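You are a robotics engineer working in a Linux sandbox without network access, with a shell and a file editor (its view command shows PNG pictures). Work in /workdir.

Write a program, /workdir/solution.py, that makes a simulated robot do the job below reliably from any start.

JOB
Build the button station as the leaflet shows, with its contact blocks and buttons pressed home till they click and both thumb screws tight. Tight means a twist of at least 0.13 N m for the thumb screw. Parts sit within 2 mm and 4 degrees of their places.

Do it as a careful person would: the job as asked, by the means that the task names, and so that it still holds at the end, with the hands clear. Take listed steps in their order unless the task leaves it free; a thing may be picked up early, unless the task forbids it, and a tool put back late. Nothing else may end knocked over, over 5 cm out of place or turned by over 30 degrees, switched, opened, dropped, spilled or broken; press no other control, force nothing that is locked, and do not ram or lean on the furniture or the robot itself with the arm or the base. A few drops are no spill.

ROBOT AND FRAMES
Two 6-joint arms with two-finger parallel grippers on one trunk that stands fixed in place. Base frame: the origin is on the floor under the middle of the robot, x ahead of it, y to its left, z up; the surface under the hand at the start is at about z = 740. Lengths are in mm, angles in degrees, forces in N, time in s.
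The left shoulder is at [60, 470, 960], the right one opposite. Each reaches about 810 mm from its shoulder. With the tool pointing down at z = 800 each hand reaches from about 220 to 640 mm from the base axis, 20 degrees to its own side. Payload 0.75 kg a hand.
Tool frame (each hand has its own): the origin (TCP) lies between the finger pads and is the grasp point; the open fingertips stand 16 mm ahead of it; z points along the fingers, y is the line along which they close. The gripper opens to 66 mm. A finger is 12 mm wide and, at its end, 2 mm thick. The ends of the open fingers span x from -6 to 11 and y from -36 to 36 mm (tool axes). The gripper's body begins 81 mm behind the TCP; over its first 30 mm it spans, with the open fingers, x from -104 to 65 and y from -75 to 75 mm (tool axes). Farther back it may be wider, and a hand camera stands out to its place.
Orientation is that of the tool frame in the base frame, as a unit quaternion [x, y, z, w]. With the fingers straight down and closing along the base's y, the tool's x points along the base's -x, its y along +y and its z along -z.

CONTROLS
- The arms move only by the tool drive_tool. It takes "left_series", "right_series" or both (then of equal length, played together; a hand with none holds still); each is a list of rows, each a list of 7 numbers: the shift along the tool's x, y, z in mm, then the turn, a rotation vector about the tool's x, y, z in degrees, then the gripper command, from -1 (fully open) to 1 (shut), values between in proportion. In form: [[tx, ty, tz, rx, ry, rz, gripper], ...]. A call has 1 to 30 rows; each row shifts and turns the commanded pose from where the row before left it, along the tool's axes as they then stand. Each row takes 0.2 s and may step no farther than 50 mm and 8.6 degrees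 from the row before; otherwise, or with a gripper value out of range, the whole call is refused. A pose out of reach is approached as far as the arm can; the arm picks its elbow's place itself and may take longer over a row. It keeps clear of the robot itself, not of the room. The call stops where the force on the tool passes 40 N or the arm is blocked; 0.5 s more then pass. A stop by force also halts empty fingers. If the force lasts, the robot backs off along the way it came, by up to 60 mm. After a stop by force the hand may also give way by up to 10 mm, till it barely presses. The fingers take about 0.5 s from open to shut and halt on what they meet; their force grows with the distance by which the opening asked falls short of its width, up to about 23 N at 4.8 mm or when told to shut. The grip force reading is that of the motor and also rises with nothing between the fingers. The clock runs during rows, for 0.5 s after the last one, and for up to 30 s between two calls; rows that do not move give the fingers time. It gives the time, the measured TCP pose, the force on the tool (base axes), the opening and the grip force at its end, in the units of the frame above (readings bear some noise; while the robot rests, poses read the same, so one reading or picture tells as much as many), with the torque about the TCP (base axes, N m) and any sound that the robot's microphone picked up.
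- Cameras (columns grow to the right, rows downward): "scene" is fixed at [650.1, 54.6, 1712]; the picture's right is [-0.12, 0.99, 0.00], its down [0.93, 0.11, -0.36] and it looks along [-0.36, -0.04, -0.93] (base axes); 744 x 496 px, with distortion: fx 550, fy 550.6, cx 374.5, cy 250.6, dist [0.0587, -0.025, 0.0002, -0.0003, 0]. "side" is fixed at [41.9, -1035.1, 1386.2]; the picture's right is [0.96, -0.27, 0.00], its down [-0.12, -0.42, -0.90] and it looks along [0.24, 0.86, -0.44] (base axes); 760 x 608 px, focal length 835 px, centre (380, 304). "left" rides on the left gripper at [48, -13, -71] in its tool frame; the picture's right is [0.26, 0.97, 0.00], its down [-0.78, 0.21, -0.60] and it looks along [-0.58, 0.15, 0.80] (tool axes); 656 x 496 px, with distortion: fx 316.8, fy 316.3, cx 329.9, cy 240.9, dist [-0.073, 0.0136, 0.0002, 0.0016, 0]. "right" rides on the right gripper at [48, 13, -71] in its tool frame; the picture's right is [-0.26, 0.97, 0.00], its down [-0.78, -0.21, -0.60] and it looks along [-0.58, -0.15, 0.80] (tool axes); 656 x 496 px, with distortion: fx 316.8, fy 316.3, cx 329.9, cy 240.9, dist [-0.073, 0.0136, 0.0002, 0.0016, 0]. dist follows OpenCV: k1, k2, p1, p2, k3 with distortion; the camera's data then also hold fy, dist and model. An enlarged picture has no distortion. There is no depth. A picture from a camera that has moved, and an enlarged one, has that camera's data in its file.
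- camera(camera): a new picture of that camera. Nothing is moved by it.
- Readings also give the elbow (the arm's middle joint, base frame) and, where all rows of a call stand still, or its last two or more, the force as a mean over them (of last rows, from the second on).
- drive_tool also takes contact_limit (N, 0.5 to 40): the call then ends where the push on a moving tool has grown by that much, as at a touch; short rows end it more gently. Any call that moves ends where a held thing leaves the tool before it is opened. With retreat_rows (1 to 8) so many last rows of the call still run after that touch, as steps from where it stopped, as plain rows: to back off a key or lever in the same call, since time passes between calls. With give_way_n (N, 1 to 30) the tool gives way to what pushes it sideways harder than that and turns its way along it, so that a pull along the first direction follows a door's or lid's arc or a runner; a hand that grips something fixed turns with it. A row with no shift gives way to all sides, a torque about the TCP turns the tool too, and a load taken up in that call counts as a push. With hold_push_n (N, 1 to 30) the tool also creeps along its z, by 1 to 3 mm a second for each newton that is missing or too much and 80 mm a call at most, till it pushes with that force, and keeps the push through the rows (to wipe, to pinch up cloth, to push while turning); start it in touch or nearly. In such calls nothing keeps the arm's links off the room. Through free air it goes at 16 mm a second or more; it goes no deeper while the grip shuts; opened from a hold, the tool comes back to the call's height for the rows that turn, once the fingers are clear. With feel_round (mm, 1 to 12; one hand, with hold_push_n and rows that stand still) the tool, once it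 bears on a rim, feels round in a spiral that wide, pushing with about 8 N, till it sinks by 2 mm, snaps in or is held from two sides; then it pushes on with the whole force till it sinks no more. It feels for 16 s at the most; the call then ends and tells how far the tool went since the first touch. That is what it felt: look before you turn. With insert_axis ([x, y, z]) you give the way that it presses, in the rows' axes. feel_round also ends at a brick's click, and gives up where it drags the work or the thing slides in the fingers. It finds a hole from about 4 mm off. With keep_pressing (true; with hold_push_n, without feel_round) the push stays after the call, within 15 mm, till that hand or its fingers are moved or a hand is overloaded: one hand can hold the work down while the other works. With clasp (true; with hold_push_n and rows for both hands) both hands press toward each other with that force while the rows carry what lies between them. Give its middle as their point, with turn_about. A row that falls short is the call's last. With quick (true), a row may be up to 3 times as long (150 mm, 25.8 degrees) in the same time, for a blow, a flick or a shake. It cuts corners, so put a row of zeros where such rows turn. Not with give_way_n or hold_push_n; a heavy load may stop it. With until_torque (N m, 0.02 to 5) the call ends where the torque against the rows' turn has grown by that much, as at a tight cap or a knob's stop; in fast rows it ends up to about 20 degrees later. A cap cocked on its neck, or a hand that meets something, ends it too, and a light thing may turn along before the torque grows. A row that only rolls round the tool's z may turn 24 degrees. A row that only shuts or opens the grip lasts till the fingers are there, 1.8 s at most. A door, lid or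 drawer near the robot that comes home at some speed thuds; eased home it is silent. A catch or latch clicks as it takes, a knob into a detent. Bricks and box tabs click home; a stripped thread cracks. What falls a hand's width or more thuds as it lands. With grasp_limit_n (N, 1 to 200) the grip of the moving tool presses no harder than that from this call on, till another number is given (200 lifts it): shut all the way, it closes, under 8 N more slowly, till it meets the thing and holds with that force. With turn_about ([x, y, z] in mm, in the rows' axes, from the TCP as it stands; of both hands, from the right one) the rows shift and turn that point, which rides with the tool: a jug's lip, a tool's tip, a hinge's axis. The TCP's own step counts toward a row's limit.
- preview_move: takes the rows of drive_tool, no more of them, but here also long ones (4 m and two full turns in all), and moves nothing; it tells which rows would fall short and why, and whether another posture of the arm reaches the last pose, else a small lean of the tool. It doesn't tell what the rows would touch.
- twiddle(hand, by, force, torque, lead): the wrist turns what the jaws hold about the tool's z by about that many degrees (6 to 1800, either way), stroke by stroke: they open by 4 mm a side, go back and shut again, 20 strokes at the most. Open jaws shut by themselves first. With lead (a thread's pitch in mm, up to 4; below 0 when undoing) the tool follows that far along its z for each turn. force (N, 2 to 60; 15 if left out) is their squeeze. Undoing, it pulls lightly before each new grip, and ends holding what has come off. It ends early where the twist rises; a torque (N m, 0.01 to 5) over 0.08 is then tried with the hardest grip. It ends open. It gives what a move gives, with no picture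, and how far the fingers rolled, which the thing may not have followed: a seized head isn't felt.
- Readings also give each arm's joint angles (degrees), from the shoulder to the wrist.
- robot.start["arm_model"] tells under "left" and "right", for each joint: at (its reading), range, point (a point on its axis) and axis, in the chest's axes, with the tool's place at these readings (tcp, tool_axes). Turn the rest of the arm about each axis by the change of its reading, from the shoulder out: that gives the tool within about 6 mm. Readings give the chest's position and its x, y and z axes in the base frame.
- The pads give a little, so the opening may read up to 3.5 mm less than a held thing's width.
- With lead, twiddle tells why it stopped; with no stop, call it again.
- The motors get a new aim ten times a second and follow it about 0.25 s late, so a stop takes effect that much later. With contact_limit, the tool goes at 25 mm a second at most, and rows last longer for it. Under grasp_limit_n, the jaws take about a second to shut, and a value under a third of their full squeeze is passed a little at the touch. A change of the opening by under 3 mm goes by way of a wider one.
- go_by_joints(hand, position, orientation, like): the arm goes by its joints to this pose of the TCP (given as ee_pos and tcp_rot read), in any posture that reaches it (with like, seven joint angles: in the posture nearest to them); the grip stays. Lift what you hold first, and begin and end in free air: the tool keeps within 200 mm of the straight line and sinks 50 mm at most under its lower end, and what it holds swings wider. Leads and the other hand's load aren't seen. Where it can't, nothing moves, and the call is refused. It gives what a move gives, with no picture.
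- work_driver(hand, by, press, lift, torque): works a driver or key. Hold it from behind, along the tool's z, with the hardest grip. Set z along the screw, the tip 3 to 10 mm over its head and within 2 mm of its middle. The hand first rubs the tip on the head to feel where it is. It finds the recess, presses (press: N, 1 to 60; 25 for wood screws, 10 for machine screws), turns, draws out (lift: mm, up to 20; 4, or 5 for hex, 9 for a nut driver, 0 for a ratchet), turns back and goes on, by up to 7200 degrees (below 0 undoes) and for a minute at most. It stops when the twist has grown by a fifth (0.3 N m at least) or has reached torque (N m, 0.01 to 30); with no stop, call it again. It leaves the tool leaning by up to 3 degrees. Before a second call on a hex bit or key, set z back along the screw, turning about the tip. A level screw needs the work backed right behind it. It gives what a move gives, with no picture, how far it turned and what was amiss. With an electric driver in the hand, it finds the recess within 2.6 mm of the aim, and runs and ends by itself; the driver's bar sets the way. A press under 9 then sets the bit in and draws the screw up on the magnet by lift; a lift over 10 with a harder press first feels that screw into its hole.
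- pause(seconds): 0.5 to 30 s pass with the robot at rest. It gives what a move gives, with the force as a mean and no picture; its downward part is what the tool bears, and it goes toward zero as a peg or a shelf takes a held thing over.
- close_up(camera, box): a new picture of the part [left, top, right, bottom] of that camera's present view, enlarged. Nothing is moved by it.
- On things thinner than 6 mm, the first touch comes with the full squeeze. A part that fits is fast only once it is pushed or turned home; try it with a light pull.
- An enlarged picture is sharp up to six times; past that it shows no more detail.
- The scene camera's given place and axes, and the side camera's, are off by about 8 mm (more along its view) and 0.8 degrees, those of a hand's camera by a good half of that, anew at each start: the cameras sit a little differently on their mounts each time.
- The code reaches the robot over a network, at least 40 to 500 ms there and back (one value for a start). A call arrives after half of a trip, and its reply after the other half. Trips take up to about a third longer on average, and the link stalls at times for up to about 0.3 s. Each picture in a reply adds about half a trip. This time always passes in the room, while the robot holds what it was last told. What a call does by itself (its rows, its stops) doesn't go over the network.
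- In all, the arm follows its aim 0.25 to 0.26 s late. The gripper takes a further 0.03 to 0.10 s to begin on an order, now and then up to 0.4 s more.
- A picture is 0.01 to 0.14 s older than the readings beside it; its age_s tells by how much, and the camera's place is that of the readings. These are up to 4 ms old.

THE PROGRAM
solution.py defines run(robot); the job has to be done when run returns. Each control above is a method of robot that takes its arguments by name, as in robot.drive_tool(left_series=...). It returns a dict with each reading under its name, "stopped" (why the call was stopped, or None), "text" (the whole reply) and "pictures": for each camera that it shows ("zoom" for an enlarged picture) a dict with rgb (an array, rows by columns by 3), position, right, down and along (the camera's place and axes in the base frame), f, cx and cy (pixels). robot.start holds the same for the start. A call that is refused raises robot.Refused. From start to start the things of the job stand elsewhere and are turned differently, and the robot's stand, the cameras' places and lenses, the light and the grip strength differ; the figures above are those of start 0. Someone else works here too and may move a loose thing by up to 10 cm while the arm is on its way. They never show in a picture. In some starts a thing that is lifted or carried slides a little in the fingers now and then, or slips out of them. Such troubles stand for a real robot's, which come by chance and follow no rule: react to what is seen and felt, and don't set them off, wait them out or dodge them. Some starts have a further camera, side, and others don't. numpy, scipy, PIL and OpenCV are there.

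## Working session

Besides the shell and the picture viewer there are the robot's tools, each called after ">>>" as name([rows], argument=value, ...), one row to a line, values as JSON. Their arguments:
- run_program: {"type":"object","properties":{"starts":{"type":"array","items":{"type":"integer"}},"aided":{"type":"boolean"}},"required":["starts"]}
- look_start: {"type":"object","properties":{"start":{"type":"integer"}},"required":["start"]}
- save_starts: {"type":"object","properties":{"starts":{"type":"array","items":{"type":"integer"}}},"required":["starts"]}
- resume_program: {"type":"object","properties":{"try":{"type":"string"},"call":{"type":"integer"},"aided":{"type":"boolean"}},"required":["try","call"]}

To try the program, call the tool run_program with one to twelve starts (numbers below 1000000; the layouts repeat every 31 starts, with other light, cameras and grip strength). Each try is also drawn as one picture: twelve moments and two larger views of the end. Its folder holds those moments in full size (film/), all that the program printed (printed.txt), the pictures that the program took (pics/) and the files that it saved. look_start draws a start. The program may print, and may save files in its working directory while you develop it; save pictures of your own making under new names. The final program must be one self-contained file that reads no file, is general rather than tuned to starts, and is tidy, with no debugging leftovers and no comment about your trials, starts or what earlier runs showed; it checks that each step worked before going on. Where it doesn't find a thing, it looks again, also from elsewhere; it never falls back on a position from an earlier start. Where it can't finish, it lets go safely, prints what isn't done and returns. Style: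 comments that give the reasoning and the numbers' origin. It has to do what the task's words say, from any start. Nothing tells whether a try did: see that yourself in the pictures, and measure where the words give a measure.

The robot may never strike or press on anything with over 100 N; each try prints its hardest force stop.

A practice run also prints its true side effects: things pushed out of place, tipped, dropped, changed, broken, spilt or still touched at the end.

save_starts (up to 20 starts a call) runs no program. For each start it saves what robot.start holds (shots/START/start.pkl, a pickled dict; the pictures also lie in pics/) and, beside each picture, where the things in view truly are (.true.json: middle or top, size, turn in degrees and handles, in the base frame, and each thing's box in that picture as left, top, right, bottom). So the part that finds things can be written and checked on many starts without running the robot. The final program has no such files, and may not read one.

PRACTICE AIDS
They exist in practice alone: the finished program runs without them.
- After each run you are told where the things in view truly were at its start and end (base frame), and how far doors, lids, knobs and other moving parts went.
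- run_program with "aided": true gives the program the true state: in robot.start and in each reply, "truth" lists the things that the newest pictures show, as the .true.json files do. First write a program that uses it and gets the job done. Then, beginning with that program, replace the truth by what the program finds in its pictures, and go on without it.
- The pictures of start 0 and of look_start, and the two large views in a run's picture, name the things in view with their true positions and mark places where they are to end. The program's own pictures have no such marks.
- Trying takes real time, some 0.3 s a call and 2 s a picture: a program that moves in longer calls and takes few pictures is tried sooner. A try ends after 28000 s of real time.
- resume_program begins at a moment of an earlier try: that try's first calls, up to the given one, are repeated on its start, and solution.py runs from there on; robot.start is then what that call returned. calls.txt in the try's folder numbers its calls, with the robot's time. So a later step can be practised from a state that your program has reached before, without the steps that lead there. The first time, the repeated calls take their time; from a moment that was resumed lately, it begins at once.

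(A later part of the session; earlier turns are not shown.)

View /workdir/view/a.png

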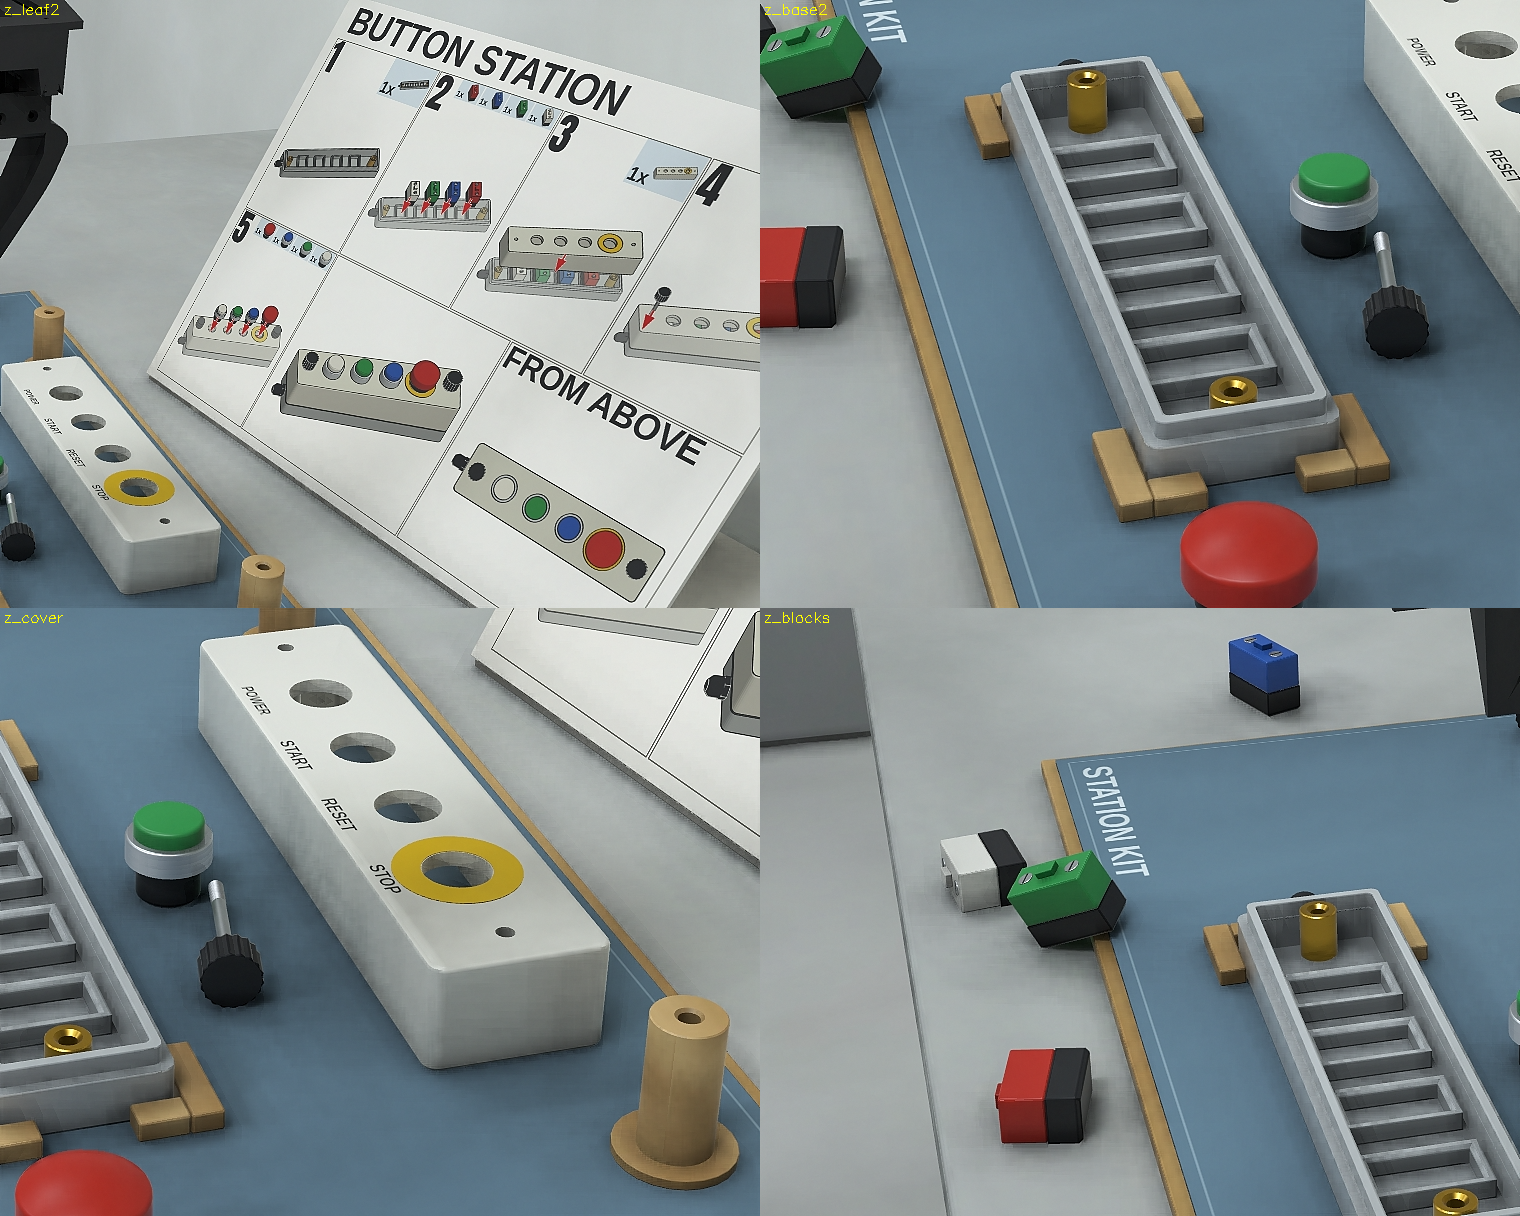

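```bash
cd /workdir; cat > dev/leaf.py <<'E'
import pickle, numpy as np, cv2, json, glob
ims=[]
for i in range(31):
    d=pickle.load(open(f'shots/{i}/start.pkl','rb'))
    T=json.load(open(f'shots/{i}/pics/000_scene.true.json'))['things']
    b=[t for t in T if t['name']=='station kit board'][0]['centre']
    p=d['pictures']['side']
    P=np.array([b[0]+270,b[1]-40,830])-p['position']
    u=p['f']*P@p['right']/(P@p['along'])+p['cx']; v=p['f']*P@p['down']/(P@p['along'])+p['cy']
    s=p['f']/(P@p['along'])
    k=0.8/s
    M=np.array([[k,0,120-k*u],[0,k,100-k*v]])
    im=cv2.warpAffine(p['rgb'][:,:,::-1].copy(),M,(240,200),flags=cv2.INTER_CUBIC)
    cv2.putText(im,str(i),(3,14),0,0.5,(0,0,255),1)
    ims.append(im)
ims.append(ims[0]*0)
cv2.imwrite('view/a.png',np.vstack([np.hstack(ims[k:k+8]) for k in range(0,32,8)]))
E
python3 dev/leaf.py
cat > solution.py <<'E'
import numpy as np, cv2, time, os
def run(robot):
    def t(name,**k):
        t0=time.time()
        r=getattr(robot,name)(**k)
        print('---',name,round(time.time()-t0,2),list(r.get('pictures',{})))
        return r
    r=t('drive_tool',left_series=[[0,0,10,0,0,0,-1]]*5); print(r['text']); print([k for k in r])
    r=t('drive_tool',left_series=[[0,0,-10,0,0,0,1]]*5,right_series=[[0,0,10,0,0,0,0]]*5)
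    r=t('camera',camera='left'); print(r['text']); print([k for k in r])
    r=t('camera',camera='scene')
    r=t('close_up',camera='left',box=[200,100,450,300]); print([k for k in r])
    r=t('pause',seconds=0.5); print(r['text']); print([k for k in r])
    r=t('preview_move',left_series=[[0,-300,100,0,0,0,1]]); print(r['text']); print([k for k in r])
    r=t('go_by_joints',hand='left',position=[350,300,950],orientation=[0,1,0,0]); print(r['text']); print([k for k in r])
    r=t('drive_tool',left_series=[[0,0,1,0,0,0,1]]*5,contact_limit=5); print(r['text'])
    print(os.cpu_count(), os.getcwd())
    t0=time.time(); a=np.random.rand(1000,1000); [a@a for _ in range(5)]; print(time.time()-t0)
E
```

```text
(no output)
```

>>> run_program(starts=[0])

```text
start 0: the program ran to its end; ended at 9 s after 9 calls; force stops 0; side effects: none; picture: runs/004_start0/film.png
truly, at the start (base frame, mm): station cover middle [480.0, -30.0, 767.0], turned -90.0 degrees; white contact block middle [292.0, 372.0, 755.0], turned 10.0 degrees; green contact block middle [289.0, 313.0, 755.0], turned -179.0 degrees; blue contact block middle [447.0, 268.0, 764.0], turned 100.0 degrees; red contact block middle [511.0, 204.0, 764.0], turned 135.0 degrees; white button middle [465.0, -303.0, 763.0], turned 114.0 degrees; green button middle [306.0, -263.0, 763.0], turned 178.0 degrees; blue button middle [517.0, -255.0, 763.0], turned -60.0 degrees; red button middle [403.0, -257.0, 767.0], turned 111.0 degrees; thumb screw middle [415.0, -48.0, 759.0], turned 90.0 degrees; thumb screw middle [601.0, 57.0, 750.0], turned -1.0 degrees; station base middle [345.0, -21.0, 760.0], turned -90.0 degrees; station kit board middle [405.0, -30.0, 767.0], turned -90.0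 degrees
truly, at the end (base frame, mm): station cover middle [480.0, -30.0, 767.0], turned -90.0 degrees; white contact block middle [292.0, 372.0, 755.0], turned 10.0 degrees; green contact block middle [289.0, 313.0, 755.0], turned -179.0 degrees; blue contact block middle [447.0, 268.0, 764.0], turned 100.0 degrees; red contact block middle [511.0, 204.0, 764.0], turned 135.0 degrees; white button middle [465.0, -303.0, 763.0], turned 114.0 degrees; green button middle [306.0, -263.0, 763.0], turned 178.0 degrees; blue button middle [517.0, -255.0, 763.0], turned -60.0 degrees; red button middle [403.0, -257.0, 767.0], turned 111.0 degrees; thumb screw middle [415.0, -48.0, 759.0], turned 90.0 degrees; thumb screw middle [601.0, 57.0, 750.0], turned -1.0 degrees; station base middle [345.0, -21.0, 760.0], turned -90.0 degrees; station kit board middle [405.0, -30.0, 767.0], turned -90.0 degrees
0, 0.0], [0.0, 0.0, 1.0]]
['stopped', 'text', 'clock', 'left_ee_pos', 'left_tcp_rot', 'left_force', 'left_mean force', 'left_torque', 'left_finger_gap', 'left_grip_force', 'left_joint angles', 'left_elbow', 'right_ee_pos', 'right_tcp_rot', 'right_force', 'right_mean force', 'right_torque', 'right_finger_gap', 'right_grip_force', 'right_joint angles', 'right_elbow', 'chest position', 'chest axes', 'pictures']
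--- preview_move 0.26 []
left hand would fall short: row 1 (row 1: the arm is stretched; short by 124.0 mm and 0.0 degrees; no clear posture reaches the last pose from here)
['stopped', 'text', 'left hand would fall short', 'pictures']
--- go_by_joints 1.12 []
clock: 7.3
left_ee_pos: [349.1, 299.7, 942.1]
left_tcp_rot: [0.0, 1.0, 0.007, -0.011]
left_force: [3.6, -2.7, 0.2]
left_torque: [0.06, 0.09, 0.01]
left_finger_gap: 0.2
left_grip_force: 17.4
left_joint angles: [30.5, 0.9, 0.0, 112.1, 0.0, 68.5, 30.5]
left_elbow: [112.2, 437.7, 1259.3]
right_ee_pos: [259.5, -125.3, 1024.3]
right_tcp_rot: [-0.003, 1.0, -0.006, -0.005]
right_force: [0.5, 1.9, 1.0]
right_torque: [-0.09, 0.04, 0.04]
right_finger_gap: 33.2
right_grip_force: 0.0
right_joint angles: [59.8, 8.4, 0.0, 86.3, 0.2, 86.3, 59.5]
right_elbow: [112.9, -382.1, 1250.1]
chest position: [-0.1, -0.0, 959.8]
chest axes: [[1.0, 0.0, 0.0], [0.0, 1.0, 0.0], [0.0, 0.0, 1.0]]
['stopped', 'text', 'clock', 'left_ee_pos', 'left_tcp_rot', 'left_force', 'left_torque', 'left_finger_gap', 'left_grip_force', 'left_joint angles', 'left_elbow', 'right_ee_pos', 'right_tcp_rot', 'right_force', 'right_torque', 'right_finger_gap', 'right_grip_force', 'right_joint angles', 'right_elbow', 'chest position', 'chest axes', 'pictures']
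--- drive_tool 1.07 []
clock: 9.1
left_ee_pos: [348.2, 300.1, 939.4]
left_tcp_rot: [0.0, 1.0, 0.005, -0.008]
left_force: [2.4, -1.2, 0.3]
left_torque: [0.07, 0.11, 0.0]
left_finger_gap: 0.2
left_grip_force: 17.5
left_joint angles: [30.5, 0.7, 0.0, 112.9, 0.0, 67.6, 30.5]
left_elbow: [113.8, 438.3, 1259.0]
right_ee_pos: [259.4, -125.5, 1024.1]
right_tcp_rot: [-0.002, 1.0, -0.006, -0.005]
right_force: [1.8, 2.5, 1.1]
right_torque: [-0.09, 0.04, -0.02]
right_finger_gap: 33.2
right_grip_force: 0.1
right_joint angles: [59.8, 8.4, 0.0, 86.3, 0.2, 86.3, 59.5]
right_elbow: [112.9, -382.1, 1250.1]
left joints allow a turn about the tool's z of: [200.0, -140.0]
chest position: [-0.1, -0.0, 959.8]
chest axes: [[1.0, 0.0, 0.0], [0.0, 1.0, 0.0], [0.0, 0.0, 1.0]]
2 /workdir/runs/004_start0
0.45341062545776367
```

View /workdir/view/a.png

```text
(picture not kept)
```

```bash
cd /workdir; cat runs/004*/printed.txt | grep -v "^right_\|^chest"; ls runs/004*/pics
```

```text
--- drive_tool 1.23 []
clock: 1.7
left_ee_pos: [321.2, 146.0, 976.2]
left_tcp_rot: [0.003, 1.0, 0.001, -0.002]
left_force: [0.8, -0.5, 1.5]
left_torque: [0.08, 0.05, 0.03]
left_finger_gap: 66.2
left_grip_force: 0.1
left_joint angles: [51.1, 12.6, 0.0, 89.7, 0.1, 77.9, 50.7]
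left_elbow: [138.2, 375.0, 1240.9]
left joints allow a turn about the tool's z of: [220.0, -120.0]
['stopped', 'text', 'clock', 'left_ee_pos', 'left_tcp_rot', 'left_force', 'left_torque', 'left_finger_gap', 'left_grip_force', 'left_joint angles', 'left_elbow', 'right_ee_pos', 'right_tcp_rot', 'right_force', 'right_torque', 'right_finger_gap', 'right_grip_force', 'right_joint angles', 'right_elbow', "left joints allow a turn about the tool's z of", 'chest position', 'chest axes', 'pictures']
--- drive_tool 1.23 []
--- camera 1.37 ['left']
taken
['stopped', 'text', 'taken', 'pictures']
--- camera 1.3 ['scene']
--- close_up 1.13 ['zoom']
['stopped', 'text', '2.44 times; it has an f, cx and cy of its own', 'pictures']
--- pause 0.8 []
clock: 5.6
left_ee_pos: [321.3, 146.6, 1013.1]
left_tcp_rot: [0.002, 1.0, 0.011, -0.01]
left_force: [1.0, -0.8, -2.0]
left_mean force: [0.69, -0.86, -2.25]
left_torque: [-0.08, -0.02, 0.02]
left_finger_gap: 0.2
left_grip_force: 17.1
left_joint angles: [51.0, 12.5, 0.0, 82.7, 0.1, 86.5, 50.7]
left_elbow: [136.3, 377.6, 1242.4]
['stopped', 'text', 'clock', 'left_ee_pos', 'left_tcp_rot', 'left_force', 'left_mean force', 'left_torque', 'left_finger_gap', 'left_grip_force', 'left_joint angles', 'left_elbow', 'right_ee_pos', 'right_tcp_rot', 'right_force', 'right_mean force', 'right_torque', 'right_finger_gap', 'right_grip_force', 'right_joint angles', 'right_elbow', 'chest position', 'chest axes', 'pictures']
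--- preview_move 0.26 []
left hand would fall short: row 1 (row 1: the arm is stretched; short by 124.0 mm and 0.0 degrees; no clear posture reaches the last pose from here)
['stopped', 'text', 'left hand would fall short', 'pictures']
--- go_by_joints 1.12 []
clock: 7.3
left_ee_pos: [349.1, 299.7, 942.1]
left_tcp_rot: [0.0, 1.0, 0.007, -0.011]
left_force: [3.6, -2.7, 0.2]
left_torque: [0.06, 0.09, 0.01]
left_finger_gap: 0.2
left_grip_force: 17.4
left_joint angles: [30.5, 0.9, 0.0, 112.1, 0.0, 68.5, 30.5]
left_elbow: [112.2, 437.7, 1259.3]
['stopped', 'text', 'clock', 'left_ee_pos', 'left_tcp_rot', 'left_force', 'left_torque', 'left_finger_gap', 'left_grip_force', 'left_joint angles', 'left_elbow', 'right_ee_pos', 'right_tcp_rot', 'right_force', 'right_torque', 'right_finger_gap', 'right_grip_force', 'right_joint angles', 'right_elbow', 'chest position', 'chest axes', 'pictures']
--- drive_tool 1.07 []
clock: 9.1
left_ee_pos: [348.2, 300.1, 939.4]
left_tcp_rot: [0.0, 1.0, 0.005, -0.008]
left_force: [2.4, -1.2, 0.3]
left_torque: [0.07, 0.11, 0.0]
left_finger_gap: 0.2
left_grip_force: 17.5
left_joint angles: [30.5, 0.7, 0.0, 112.9, 0.0, 67.6, 30.5]
left_elbow: [113.8, 438.3, 1259.0]
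left joints allow a turn about the tool's z of: [200.0, -140.0]
2 /workdir/runs/004_start0
0.45341062545776367
000_left.json
000_left.png
000_right.json
000_right.png
000_scene.json
000_scene.png
000_side.json
000_side.png
003_left.json
003_left.png
004_scene.json
004_scene.png
005_zoom.json
005_zoom.png
```

```bash
cd /workdir; cat > dev/kin0.py <<'E'
import pickle, numpy as np
from scipy.spatial.transform import Rotation as Rot
np.set_printoptions(precision=3,suppress=True,linewidth=150)
for side in('left','right'):
  out=[]
  for i in range(31):
    d=pickle.load(open(f'shots/{i}/start.pkl','rb'))
    m=d['arm_model'][side]
    P=np.array(m['point']);A=np.array(m['axis']);at=np.radians(m['at'])
    tcp=np.array(m['tcp']);T=np.array(m['tool_axes']).T
    P=np.vstack([P,tcp])
    for j in [0,1,3,4,5,6]:
        R=Rot.from_rotvec(-at[j]*A[j]/np.linalg.norm(A[j])).as_matrix()
        P[j+1:]=(P[j+1:]-P[j])@R.T+P[j]; A[j+1:]=A[j+1:]@R.T; T=R@T
    out.append(np.vstack([P,A,T.T]))
  out=np.array(out)
  print(side); print(np.hstack([out.mean(0),out.std(0)]))
for i in range(6):
    d=pickle.load(open(f'shots/{i}/start.pkl','rb'))
    for s in ('left','right'):
        p=d['pictures'][s]; R=Rot.from_quat(d[s+'_tcp_rot']).as_matrix()
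        print(i,s,R.T@(p['position']-d[s+'_ee_pos']),R.T@p['right'],R.T@p['along'],p['f'],p['cx'],p['cy'],p['dist'],p['rgb'].shape, d[s+'_ee_pos'])
E
python3 dev/kin0.py; python3 - <<'E'
import pickle
for i in range(31):
    d=pickle.load(open(f'/workdir/shots/{i}/start.pkl','rb'))
    p=d['pictures']['left']; print(i,p['f'],p['rgb'].shape[:2],p.get('model'),d['pictures']['scene'].get('model'),d['left_ee_pos'],d['right_ee_pos'],d['left_finger_gap'],d['pictures']['side']['position'])
E
```

```text
left
[[ 60.    470.    -48.042   0.      0.      0.049]
 [ 60.    470.      0.      0.      0.      0.   ]
 [ 60.    470.      0.      0.      0.      0.   ]
 [119.558 470.006 300.005   0.032   0.031   0.027]
 [119.564 470.    500.003   0.049   0.031   0.046]
 [119.566 470.004 599.998   0.057   0.028   0.041]
 [119.559 469.994 704.729   0.077   0.039   0.049]
 [119.477 469.998 799.735   0.08    0.056   0.044]
 [  0.      0.     -1.      0.      0.      0.   ]
 [ -0.      1.      0.      0.      0.      0.   ]
 [  0.      0.      0.      0.      0.      0.   ]
 [ -0.      1.      0.      0.      0.      0.   ]
 [  0.     -0.     -1.      0.      0.      0.   ]
 [ -0.      1.     -0.      0.      0.      0.   ]
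 [  0.     -0.     -1.      0.      0.      0.   ]
 [  1.     -0.001   0.001   0.      0.      0.   ]
 [  0.001   1.     -0.      0.      0.      0.   ]
 [ -0.001   0.      1.      0.      0.      0.   ]]
right
[[  60.    -470.     -48.042    0.       0.       0.049]
 [  60.    -470.      -0.       0.       0.       0.   ]
 [  60.    -470.      -0.       0.       0.       0.   ]
 [ 119.544 -469.993  299.993    0.038    0.026    0.031]
 [ 119.535 -470.003  499.999    0.054    0.032    0.052]
 [ 119.54  -470.004  599.997    0.053    0.03     0.065]
 [ 119.534 -469.994  704.732    0.074    0.029    0.078]
 [ 119.453 -469.991  799.742    0.088    0.038    0.077]
 [   0.       0.       1.       0.       0.       0.   ]
 [   0.       1.       0.       0.       0.       0.   ]
 [   0.       0.       0.       0.       0.       0.   ]
 [   0.       1.       0.       0.       0.       0.   ]
 [  -0.      -0.       1.       0.       0.       0.   ]
 [   0.       1.      -0.       0.       0.       0.   ]
 [  -0.       0.       1.       0.       0.       0.   ]
 [   1.       0.001    0.001    0.       0.       0.   ]
 [  -0.001    1.      -0.       0.       0.       0.   ]
 [  -0.001    0.       1.       0.       0.       0.   ]]
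0 left [ 48.241 -12.868 -71.752] [0.258 0.966 0.   ] [-0.577  0.154  0.802] 316.8 329.9 240.9 [-0.073  0.014  0.     0.002  0.   ] (496, 656, 3) [321.5, 146.3, 1020.8]
0 right [ 47.376  12.887 -71.503] [-0.255  0.967  0.001] [-0.576 -0.153  0.803] 316.8 329.9 240.9 [-0.073  0.014  0.     0.002  0.   ] (496, 656, 3) [260.1, -125.7, 1073.8]
1 left [ 47.995 -12.783 -71.602] [0.256 0.967 0.001] [-0.577  0.152  0.803] 316.8 329.9 240.9 [-0.073  0.014  0.     0.002  0.   ] (496, 656, 3) [345.0, 72.3, 990.9]
1 right [ 47.663  13.16  -71.406] [-0.257  0.966 -0.   ] [-0.575 -0.153  0.804] 316.8 329.9 240.9 [-0.073  0.014  0.     0.002  0.   ] (496, 656, 3) [354.3, -219.7, 1032.0]
2 left [ 47.963 -12.931 -71.483] [0.256 0.967 0.001] [-0.576  0.151  0.803] 316.8 329.9 240.9 [-0.073  0.014  0.     0.002  0.   ] (496, 656, 3) [369.8, 193.9, 1025.4]
2 right [ 47.319  13.284 -71.615] [-0.256  0.967  0.001] [-0.576 -0.154  0.803] 316.8 329.9 240.9 [-0.073  0.014  0.     0.002  0.   ] (496, 656, 3) [273.4, -91.0, 1060.4]
3 left [ 48.237 -12.544 -71.328] [0.256 0.967 0.003] [-0.576  0.15   0.804] 316.8 329.9 240.9 [-0.073  0.014  0.     0.002  0.   ] (496, 656, 3) [346.2, 64.2, 959.7]
3 right [ 48.53   12.369 -70.998] [-0.256  0.967  0.001] [-0.575 -0.154  0.803] 316.8 329.9 240.9 [-0.073  0.014  0.     0.002  0.   ] (496, 656, 3) [344.8, -287.6, 1026.7]
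4 left [ 48.094 -12.686 -71.4  ] [0.256 0.967 0.   ] [-0.576  0.152  0.803] 316.8 329.9 240.9 [-0.073  0.014  0.     0.002  0.   ] (496, 656, 3) [346.8, 61.6, 989.2]
4 right [ 47.385  13.182 -71.064] [-0.257  0.966  0.001] [-0.576 -0.154  0.803] 316.8 329.9 240.9 [-0.073  0.014  0.     0.002  0.   ] (496, 656, 3) [360.4, -261.6, 1059.9]
5 left [ 48.041 -12.867 -71.754] [ 0.257  0.966 -0.   ] [-0.575  0.153  0.803] 316.8 329.9 240.9 [-0.073  0.014  0.     0.002  0.   ] (496, 656, 3) [376.8, 178.7, 997.5]
5 right [ 47.488  13.192 -71.42 ] [-0.256  0.967  0.001] [-0.576 -0.153  0.803] 316.8 329.9 240.9 [-0.073  0.014  0.     0.002  0.   ] (496, 656, 3) [276.8, -80.6, 1071.7]
0 316.8 (496, 656) radial radial [321.5, 146.3, 1020.8] [260.1, -125.7, 1073.8] 66.2 [   41.9 -1035.1  1386.2]
1 316.8 (496, 656) radial radial [345.0, 72.3, 990.9] [354.3, -219.7, 1032.0] 66.1 [ 355.4  775.4 1154.5]
2 316.8 (496, 656) radial radial [369.8, 193.9, 1025.4] [273.4, -91.0, 1060.4] 66.3 [ -44.6 1081.4 1364.6]
3 316.8 (496, 656) radial radial [346.2, 64.2, 959.7] [344.8, -287.6, 1026.7] 65.8 [  153.8 -1079.4  1362.5]
4 316.8 (496, 656) radial radial [346.8, 61.6, 989.2] [360.4, -261.6, 1059.9] 66.0 [ -41.9 1086.6 1316.6]
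5 316.8 (496, 656) radial radial [376.8, 178.7, 997.5] [276.8, -80.6, 1071.7] 66.0 [ 135.6 -817.4 1190.7]
6 316.8 (496, 656) radial radial [270.0, 102.6, 1077.0] [370.3, -191.5, 1011.8] 65.8 [ 220.9 -731.8 1219. ]
7 316.8 (496, 656) radial radial [282.1, 61.1, 1069.5] [312.7, -164.8, 1058.3] 66.1 [ 175.4  774.3 1261.4]
8 316.8 (496, 656) radial radial [278.9, 75.3, 1069.0] [352.3, -223.3, 1029.9] 66.0 [ 319.   795.1 1087.9]
9 316.8 (496, 656) radial radial [287.7, 15.6, 1048.4] [419.0, -380.3, 1088.5] 65.9 [ 270.7  668.8 1220.5]
10 316.8 (496, 656) radial radial [354.1, 221.7, 1058.3] [282.0, -61.4, 1082.8] 66.1 [-186.9 -413.5 1245.1]
11 316.8 (496, 656) radial radial [285.5, 36.0, 1052.8] [402.1, -322.7, 1090.3] 66.1 [ 269.9  662.7 1049.8]
12 316.8 (496, 656) radial radial [279.7, 70.8, 1047.0] [325.8, -135.6, 1018.7] 66.1 [ 298.4  860.1 1077.2]
13 316.8 (496, 656) radial radial [351.8, 224.4, 999.4] [343.0, -81.6, 1006.2] 66.0 [  67.4  807.  1114.5]
14 316.8 (496, 656) radial radial [280.7, 66.4, 1048.5] [323.0, -141.7, 1049.2] 66.1 [ 137.4 -799.  1161.7]
15 316.8 (496, 656) radial radial [396.8, 274.6, 1070.6] [283.0, -55.9, 1065.5] 66.2 [ 133.5 -812.9 1189.2]
16 316.8 (496, 656) radial radial [341.3, 86.5, 1033.0] [393.3, -298.8, 1050.9] 66.0 [ 176.9  763.4 1179.4]
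17 316.8 (496, 656) radial radial [340.4, 90.3, 993.1] [400.5, -246.7, 1032.3] 66.1 [  141.3 -1577.4  1231.4]
18 316.8 (496, 656) radial radial [349.6, 37.1, 958.9] [432.1, -411.2, 1075.1] 65.9 [ 335.3  711.  1214.2]
19 316.8 (496, 656) radial radial [363.2, 205.3, 1004.1] [338.0, -97.9, 1020.4] 66.0 [ 214.1 -834.7 1191.4]
20 316.8 (496, 656) radial radial [377.7, 175.9, 1005.6] [313.4, -163.2, 1047.8] 66.0 [ 175.4  848.7 1097.1]
21 316.8 (496, 656) radial radial [356.8, 217.6, 1053.2] [396.8, -125.0, 960.1] 65.9 [   15.3 -1468.1  1318.3]
22 316.8 (496, 656) radial radial [298.2, 190.4, 1084.1] [326.0, -135.1, 1052.8] 66.3 [ 198.  -716.7 1180.9]
23 316.8 (496, 656) radial radial [306.3, 175.4, 1071.6] [339.6, -91.5, 1001.7] 66.0 [-262.  -432.6 1281.1]
24 316.8 (496, 656) radial radial [350.1, 33.5, 959.5] [418.0, -403.7, 998.8] 66.3 [ 102.5  672.7 1146.5]
25 316.8 (496, 656) radial radial [333.7, 115.0, 1016.1] [322.6, -143.4, 1008.2] 66.0 [ 172.6 -844.5 1154.4]
26 316.8 (496, 656) radial radial [349.0, 44.8, 1003.9] [338.5, -354.2, 1061.2] 66.2 [ 291.1  626.  1224.3]
27 316.8 (496, 656) radial radial [307.4, 174.8, 1069.5] [279.3, -66.6, 960.0] 66.0 [  14.1  843.6 1215.4]
28 316.8 (496, 656) radial radial [386.4, 156.4, 961.0] [328.0, -129.7, 1049.0] 66.0 [   82.5 -1071.4  1357.1]
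29 316.8 (496, 656) radial radial [342.1, 83.7, 986.7] [445.0, -273.5, 989.1] 66.2 [  151.7 -1189.8  1346.6]
30 316.8 (496, 656) radial radial [361.0, 209.7, 1042.4] [328.2, -128.0, 988.8] 66.1 [ 114.  1229.4 1312.1]
```

```bash
cd /workdir; cat > dev/k.py <<'E'
import numpy as np, cv2, pickle, time
from scipy.spatial.transform import Rotation as Rot
np.set_printoptions(precision=2,suppress=True,linewidth=170)
def pose(R=None,p=(0,0,0)):
    T=np.eye(4)
    if R is not None: T[:3,:3]=R
    T[:3,3]=p
    return T
def rot(v): return Rot.from_rotvec(v,degrees=True).as_matrix()
def rvec(R): return Rot.from_matrix(R).as_rotvec(degrees=True)
inv=np.linalg.inv
SGN={'left':-1,'right':1}
def fk(side,q):
    s=SGN[side]
    T=pose(rot([0,0,s*q[0]]),[60,-470*s,960])@pose(rot([0,q[1],0]))@pose(rot([0,q[2],0]),[59.55,0,300])
    return T@pose(rot([0,0,s*q[3]]),[0,0,300])@pose(rot([0,q[4],0]))@pose(rot([0,0,s*q[5]]))@pose(None,[0,0,199.74])
LO=np.array([-175,-104,2,-175,-105,-175.]);HI=np.array([175,70,178,175,126,175.])
def ik(side,T,like):
    s=SGN[side]
    w=T[:3,3]-199.74*T[:3,2]-[60,-470*s,960]
    r=np.hypot(w[0],w[1]); d=np.hypot(r,w[2]); a=np.hypot(59.55,300); b=300
    c=(d*d-a*a-b*b)/(2*a*b)
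    if abs(c)>1: return None
    e=np.arccos(c); off=np.arctan2(59.55,300)
    q0=s*np.degrees(np.arctan2(w[1],w[0]))
    q1=np.degrees(np.arctan2(r,w[2])-np.arctan2(b*np.sin(e),a+b*np.cos(e))-off); q2=np.degrees(e+off)
    M=(rot([0,0,s*q0])@rot([0,q1+q2,0])).T@T[:3,:3]
    best=None
    for f in(1,-1):
        q4=f*np.degrees(np.arccos(np.clip(M[2,2],-1,1)))
        q3=s*np.degrees(np.arctan2(f*M[1,2],f*M[0,2])); q5=s*np.degrees(np.arctan2(f*M[2,1],-f*M[2,0]))
        q=np.array([q0,q1,q2,q3,q4,q5])
        if best is None or np.abs(q-like).sum()<np.abs(best-like).sum(): best=q
    return best
def jq(r,side): return np.array(r[side+'_joint angles'])[[0,1,3,4,5,6]]
def rp(r,side): return pose(Rot.from_quat(r[side+'_tcp_rot']).as_matrix(),r[side+'_ee_pos'])
def step(A,B,g):
    D=inv(A)@B
    return [float(v) for v in (*D[:3,3],*rvec(D[:3,:3]),g)]
def down(p,yaw=0,tilt=(0,0)):
    return pose(rot([*tilt,0])@rot([0,0,yaw])@np.diag([-1.,1,-1]),p)
def goj(robot,side,T,like=None):
    k={} if like is None else {'like':[float(v) for v in np.insert(like,2,0)]}
    return robot.go_by_joints(hand=side,position=T[:3,3].tolist(),orientation=Rot.from_matrix(T[:3,:3]).as_quat().tolist(),**k)
E
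cat > dev/e1.py <<'E'
def run(robot):
    C={'left':down([400,200,880]),'right':down([400,-150,880])}
    Q={}
    for s in C:
        r=goj(robot,s,C[s]); Q[s]=ik(s,C[s],jq(r,s))
        print(s,Q[s],jq(r,s),fk(s,jq(r,s))[:3,3],r[s+'_ee_pos'])
    log=[]
    seq=[0.3]*9+[-0.3]*16+[0]+[0.15]*16+[0,0]+[3,0,-3,0,3,-1,-1,-1]
    for d in seq:
        k={}
        for s in C:
            Q[s]=Q[s]+d; T=fk(s,Q[s]); k[s+'_series']=[step(C[s],T,-1)]; C[s]=T
        r=robot.drive_tool(**k)
        print(d,*[(str(jq(r,s)-Q[s])+str(np.array(r[s+'_force']))) for s in C])
    r=robot.pause(seconds=5)
    print(d,*[(str(jq(r,s)-Q[s])+str(np.array(r[s+'_force']))) for s in C])
E
cat dev/k.py dev/e1.py > solution.py
```

```text
(no output)
```

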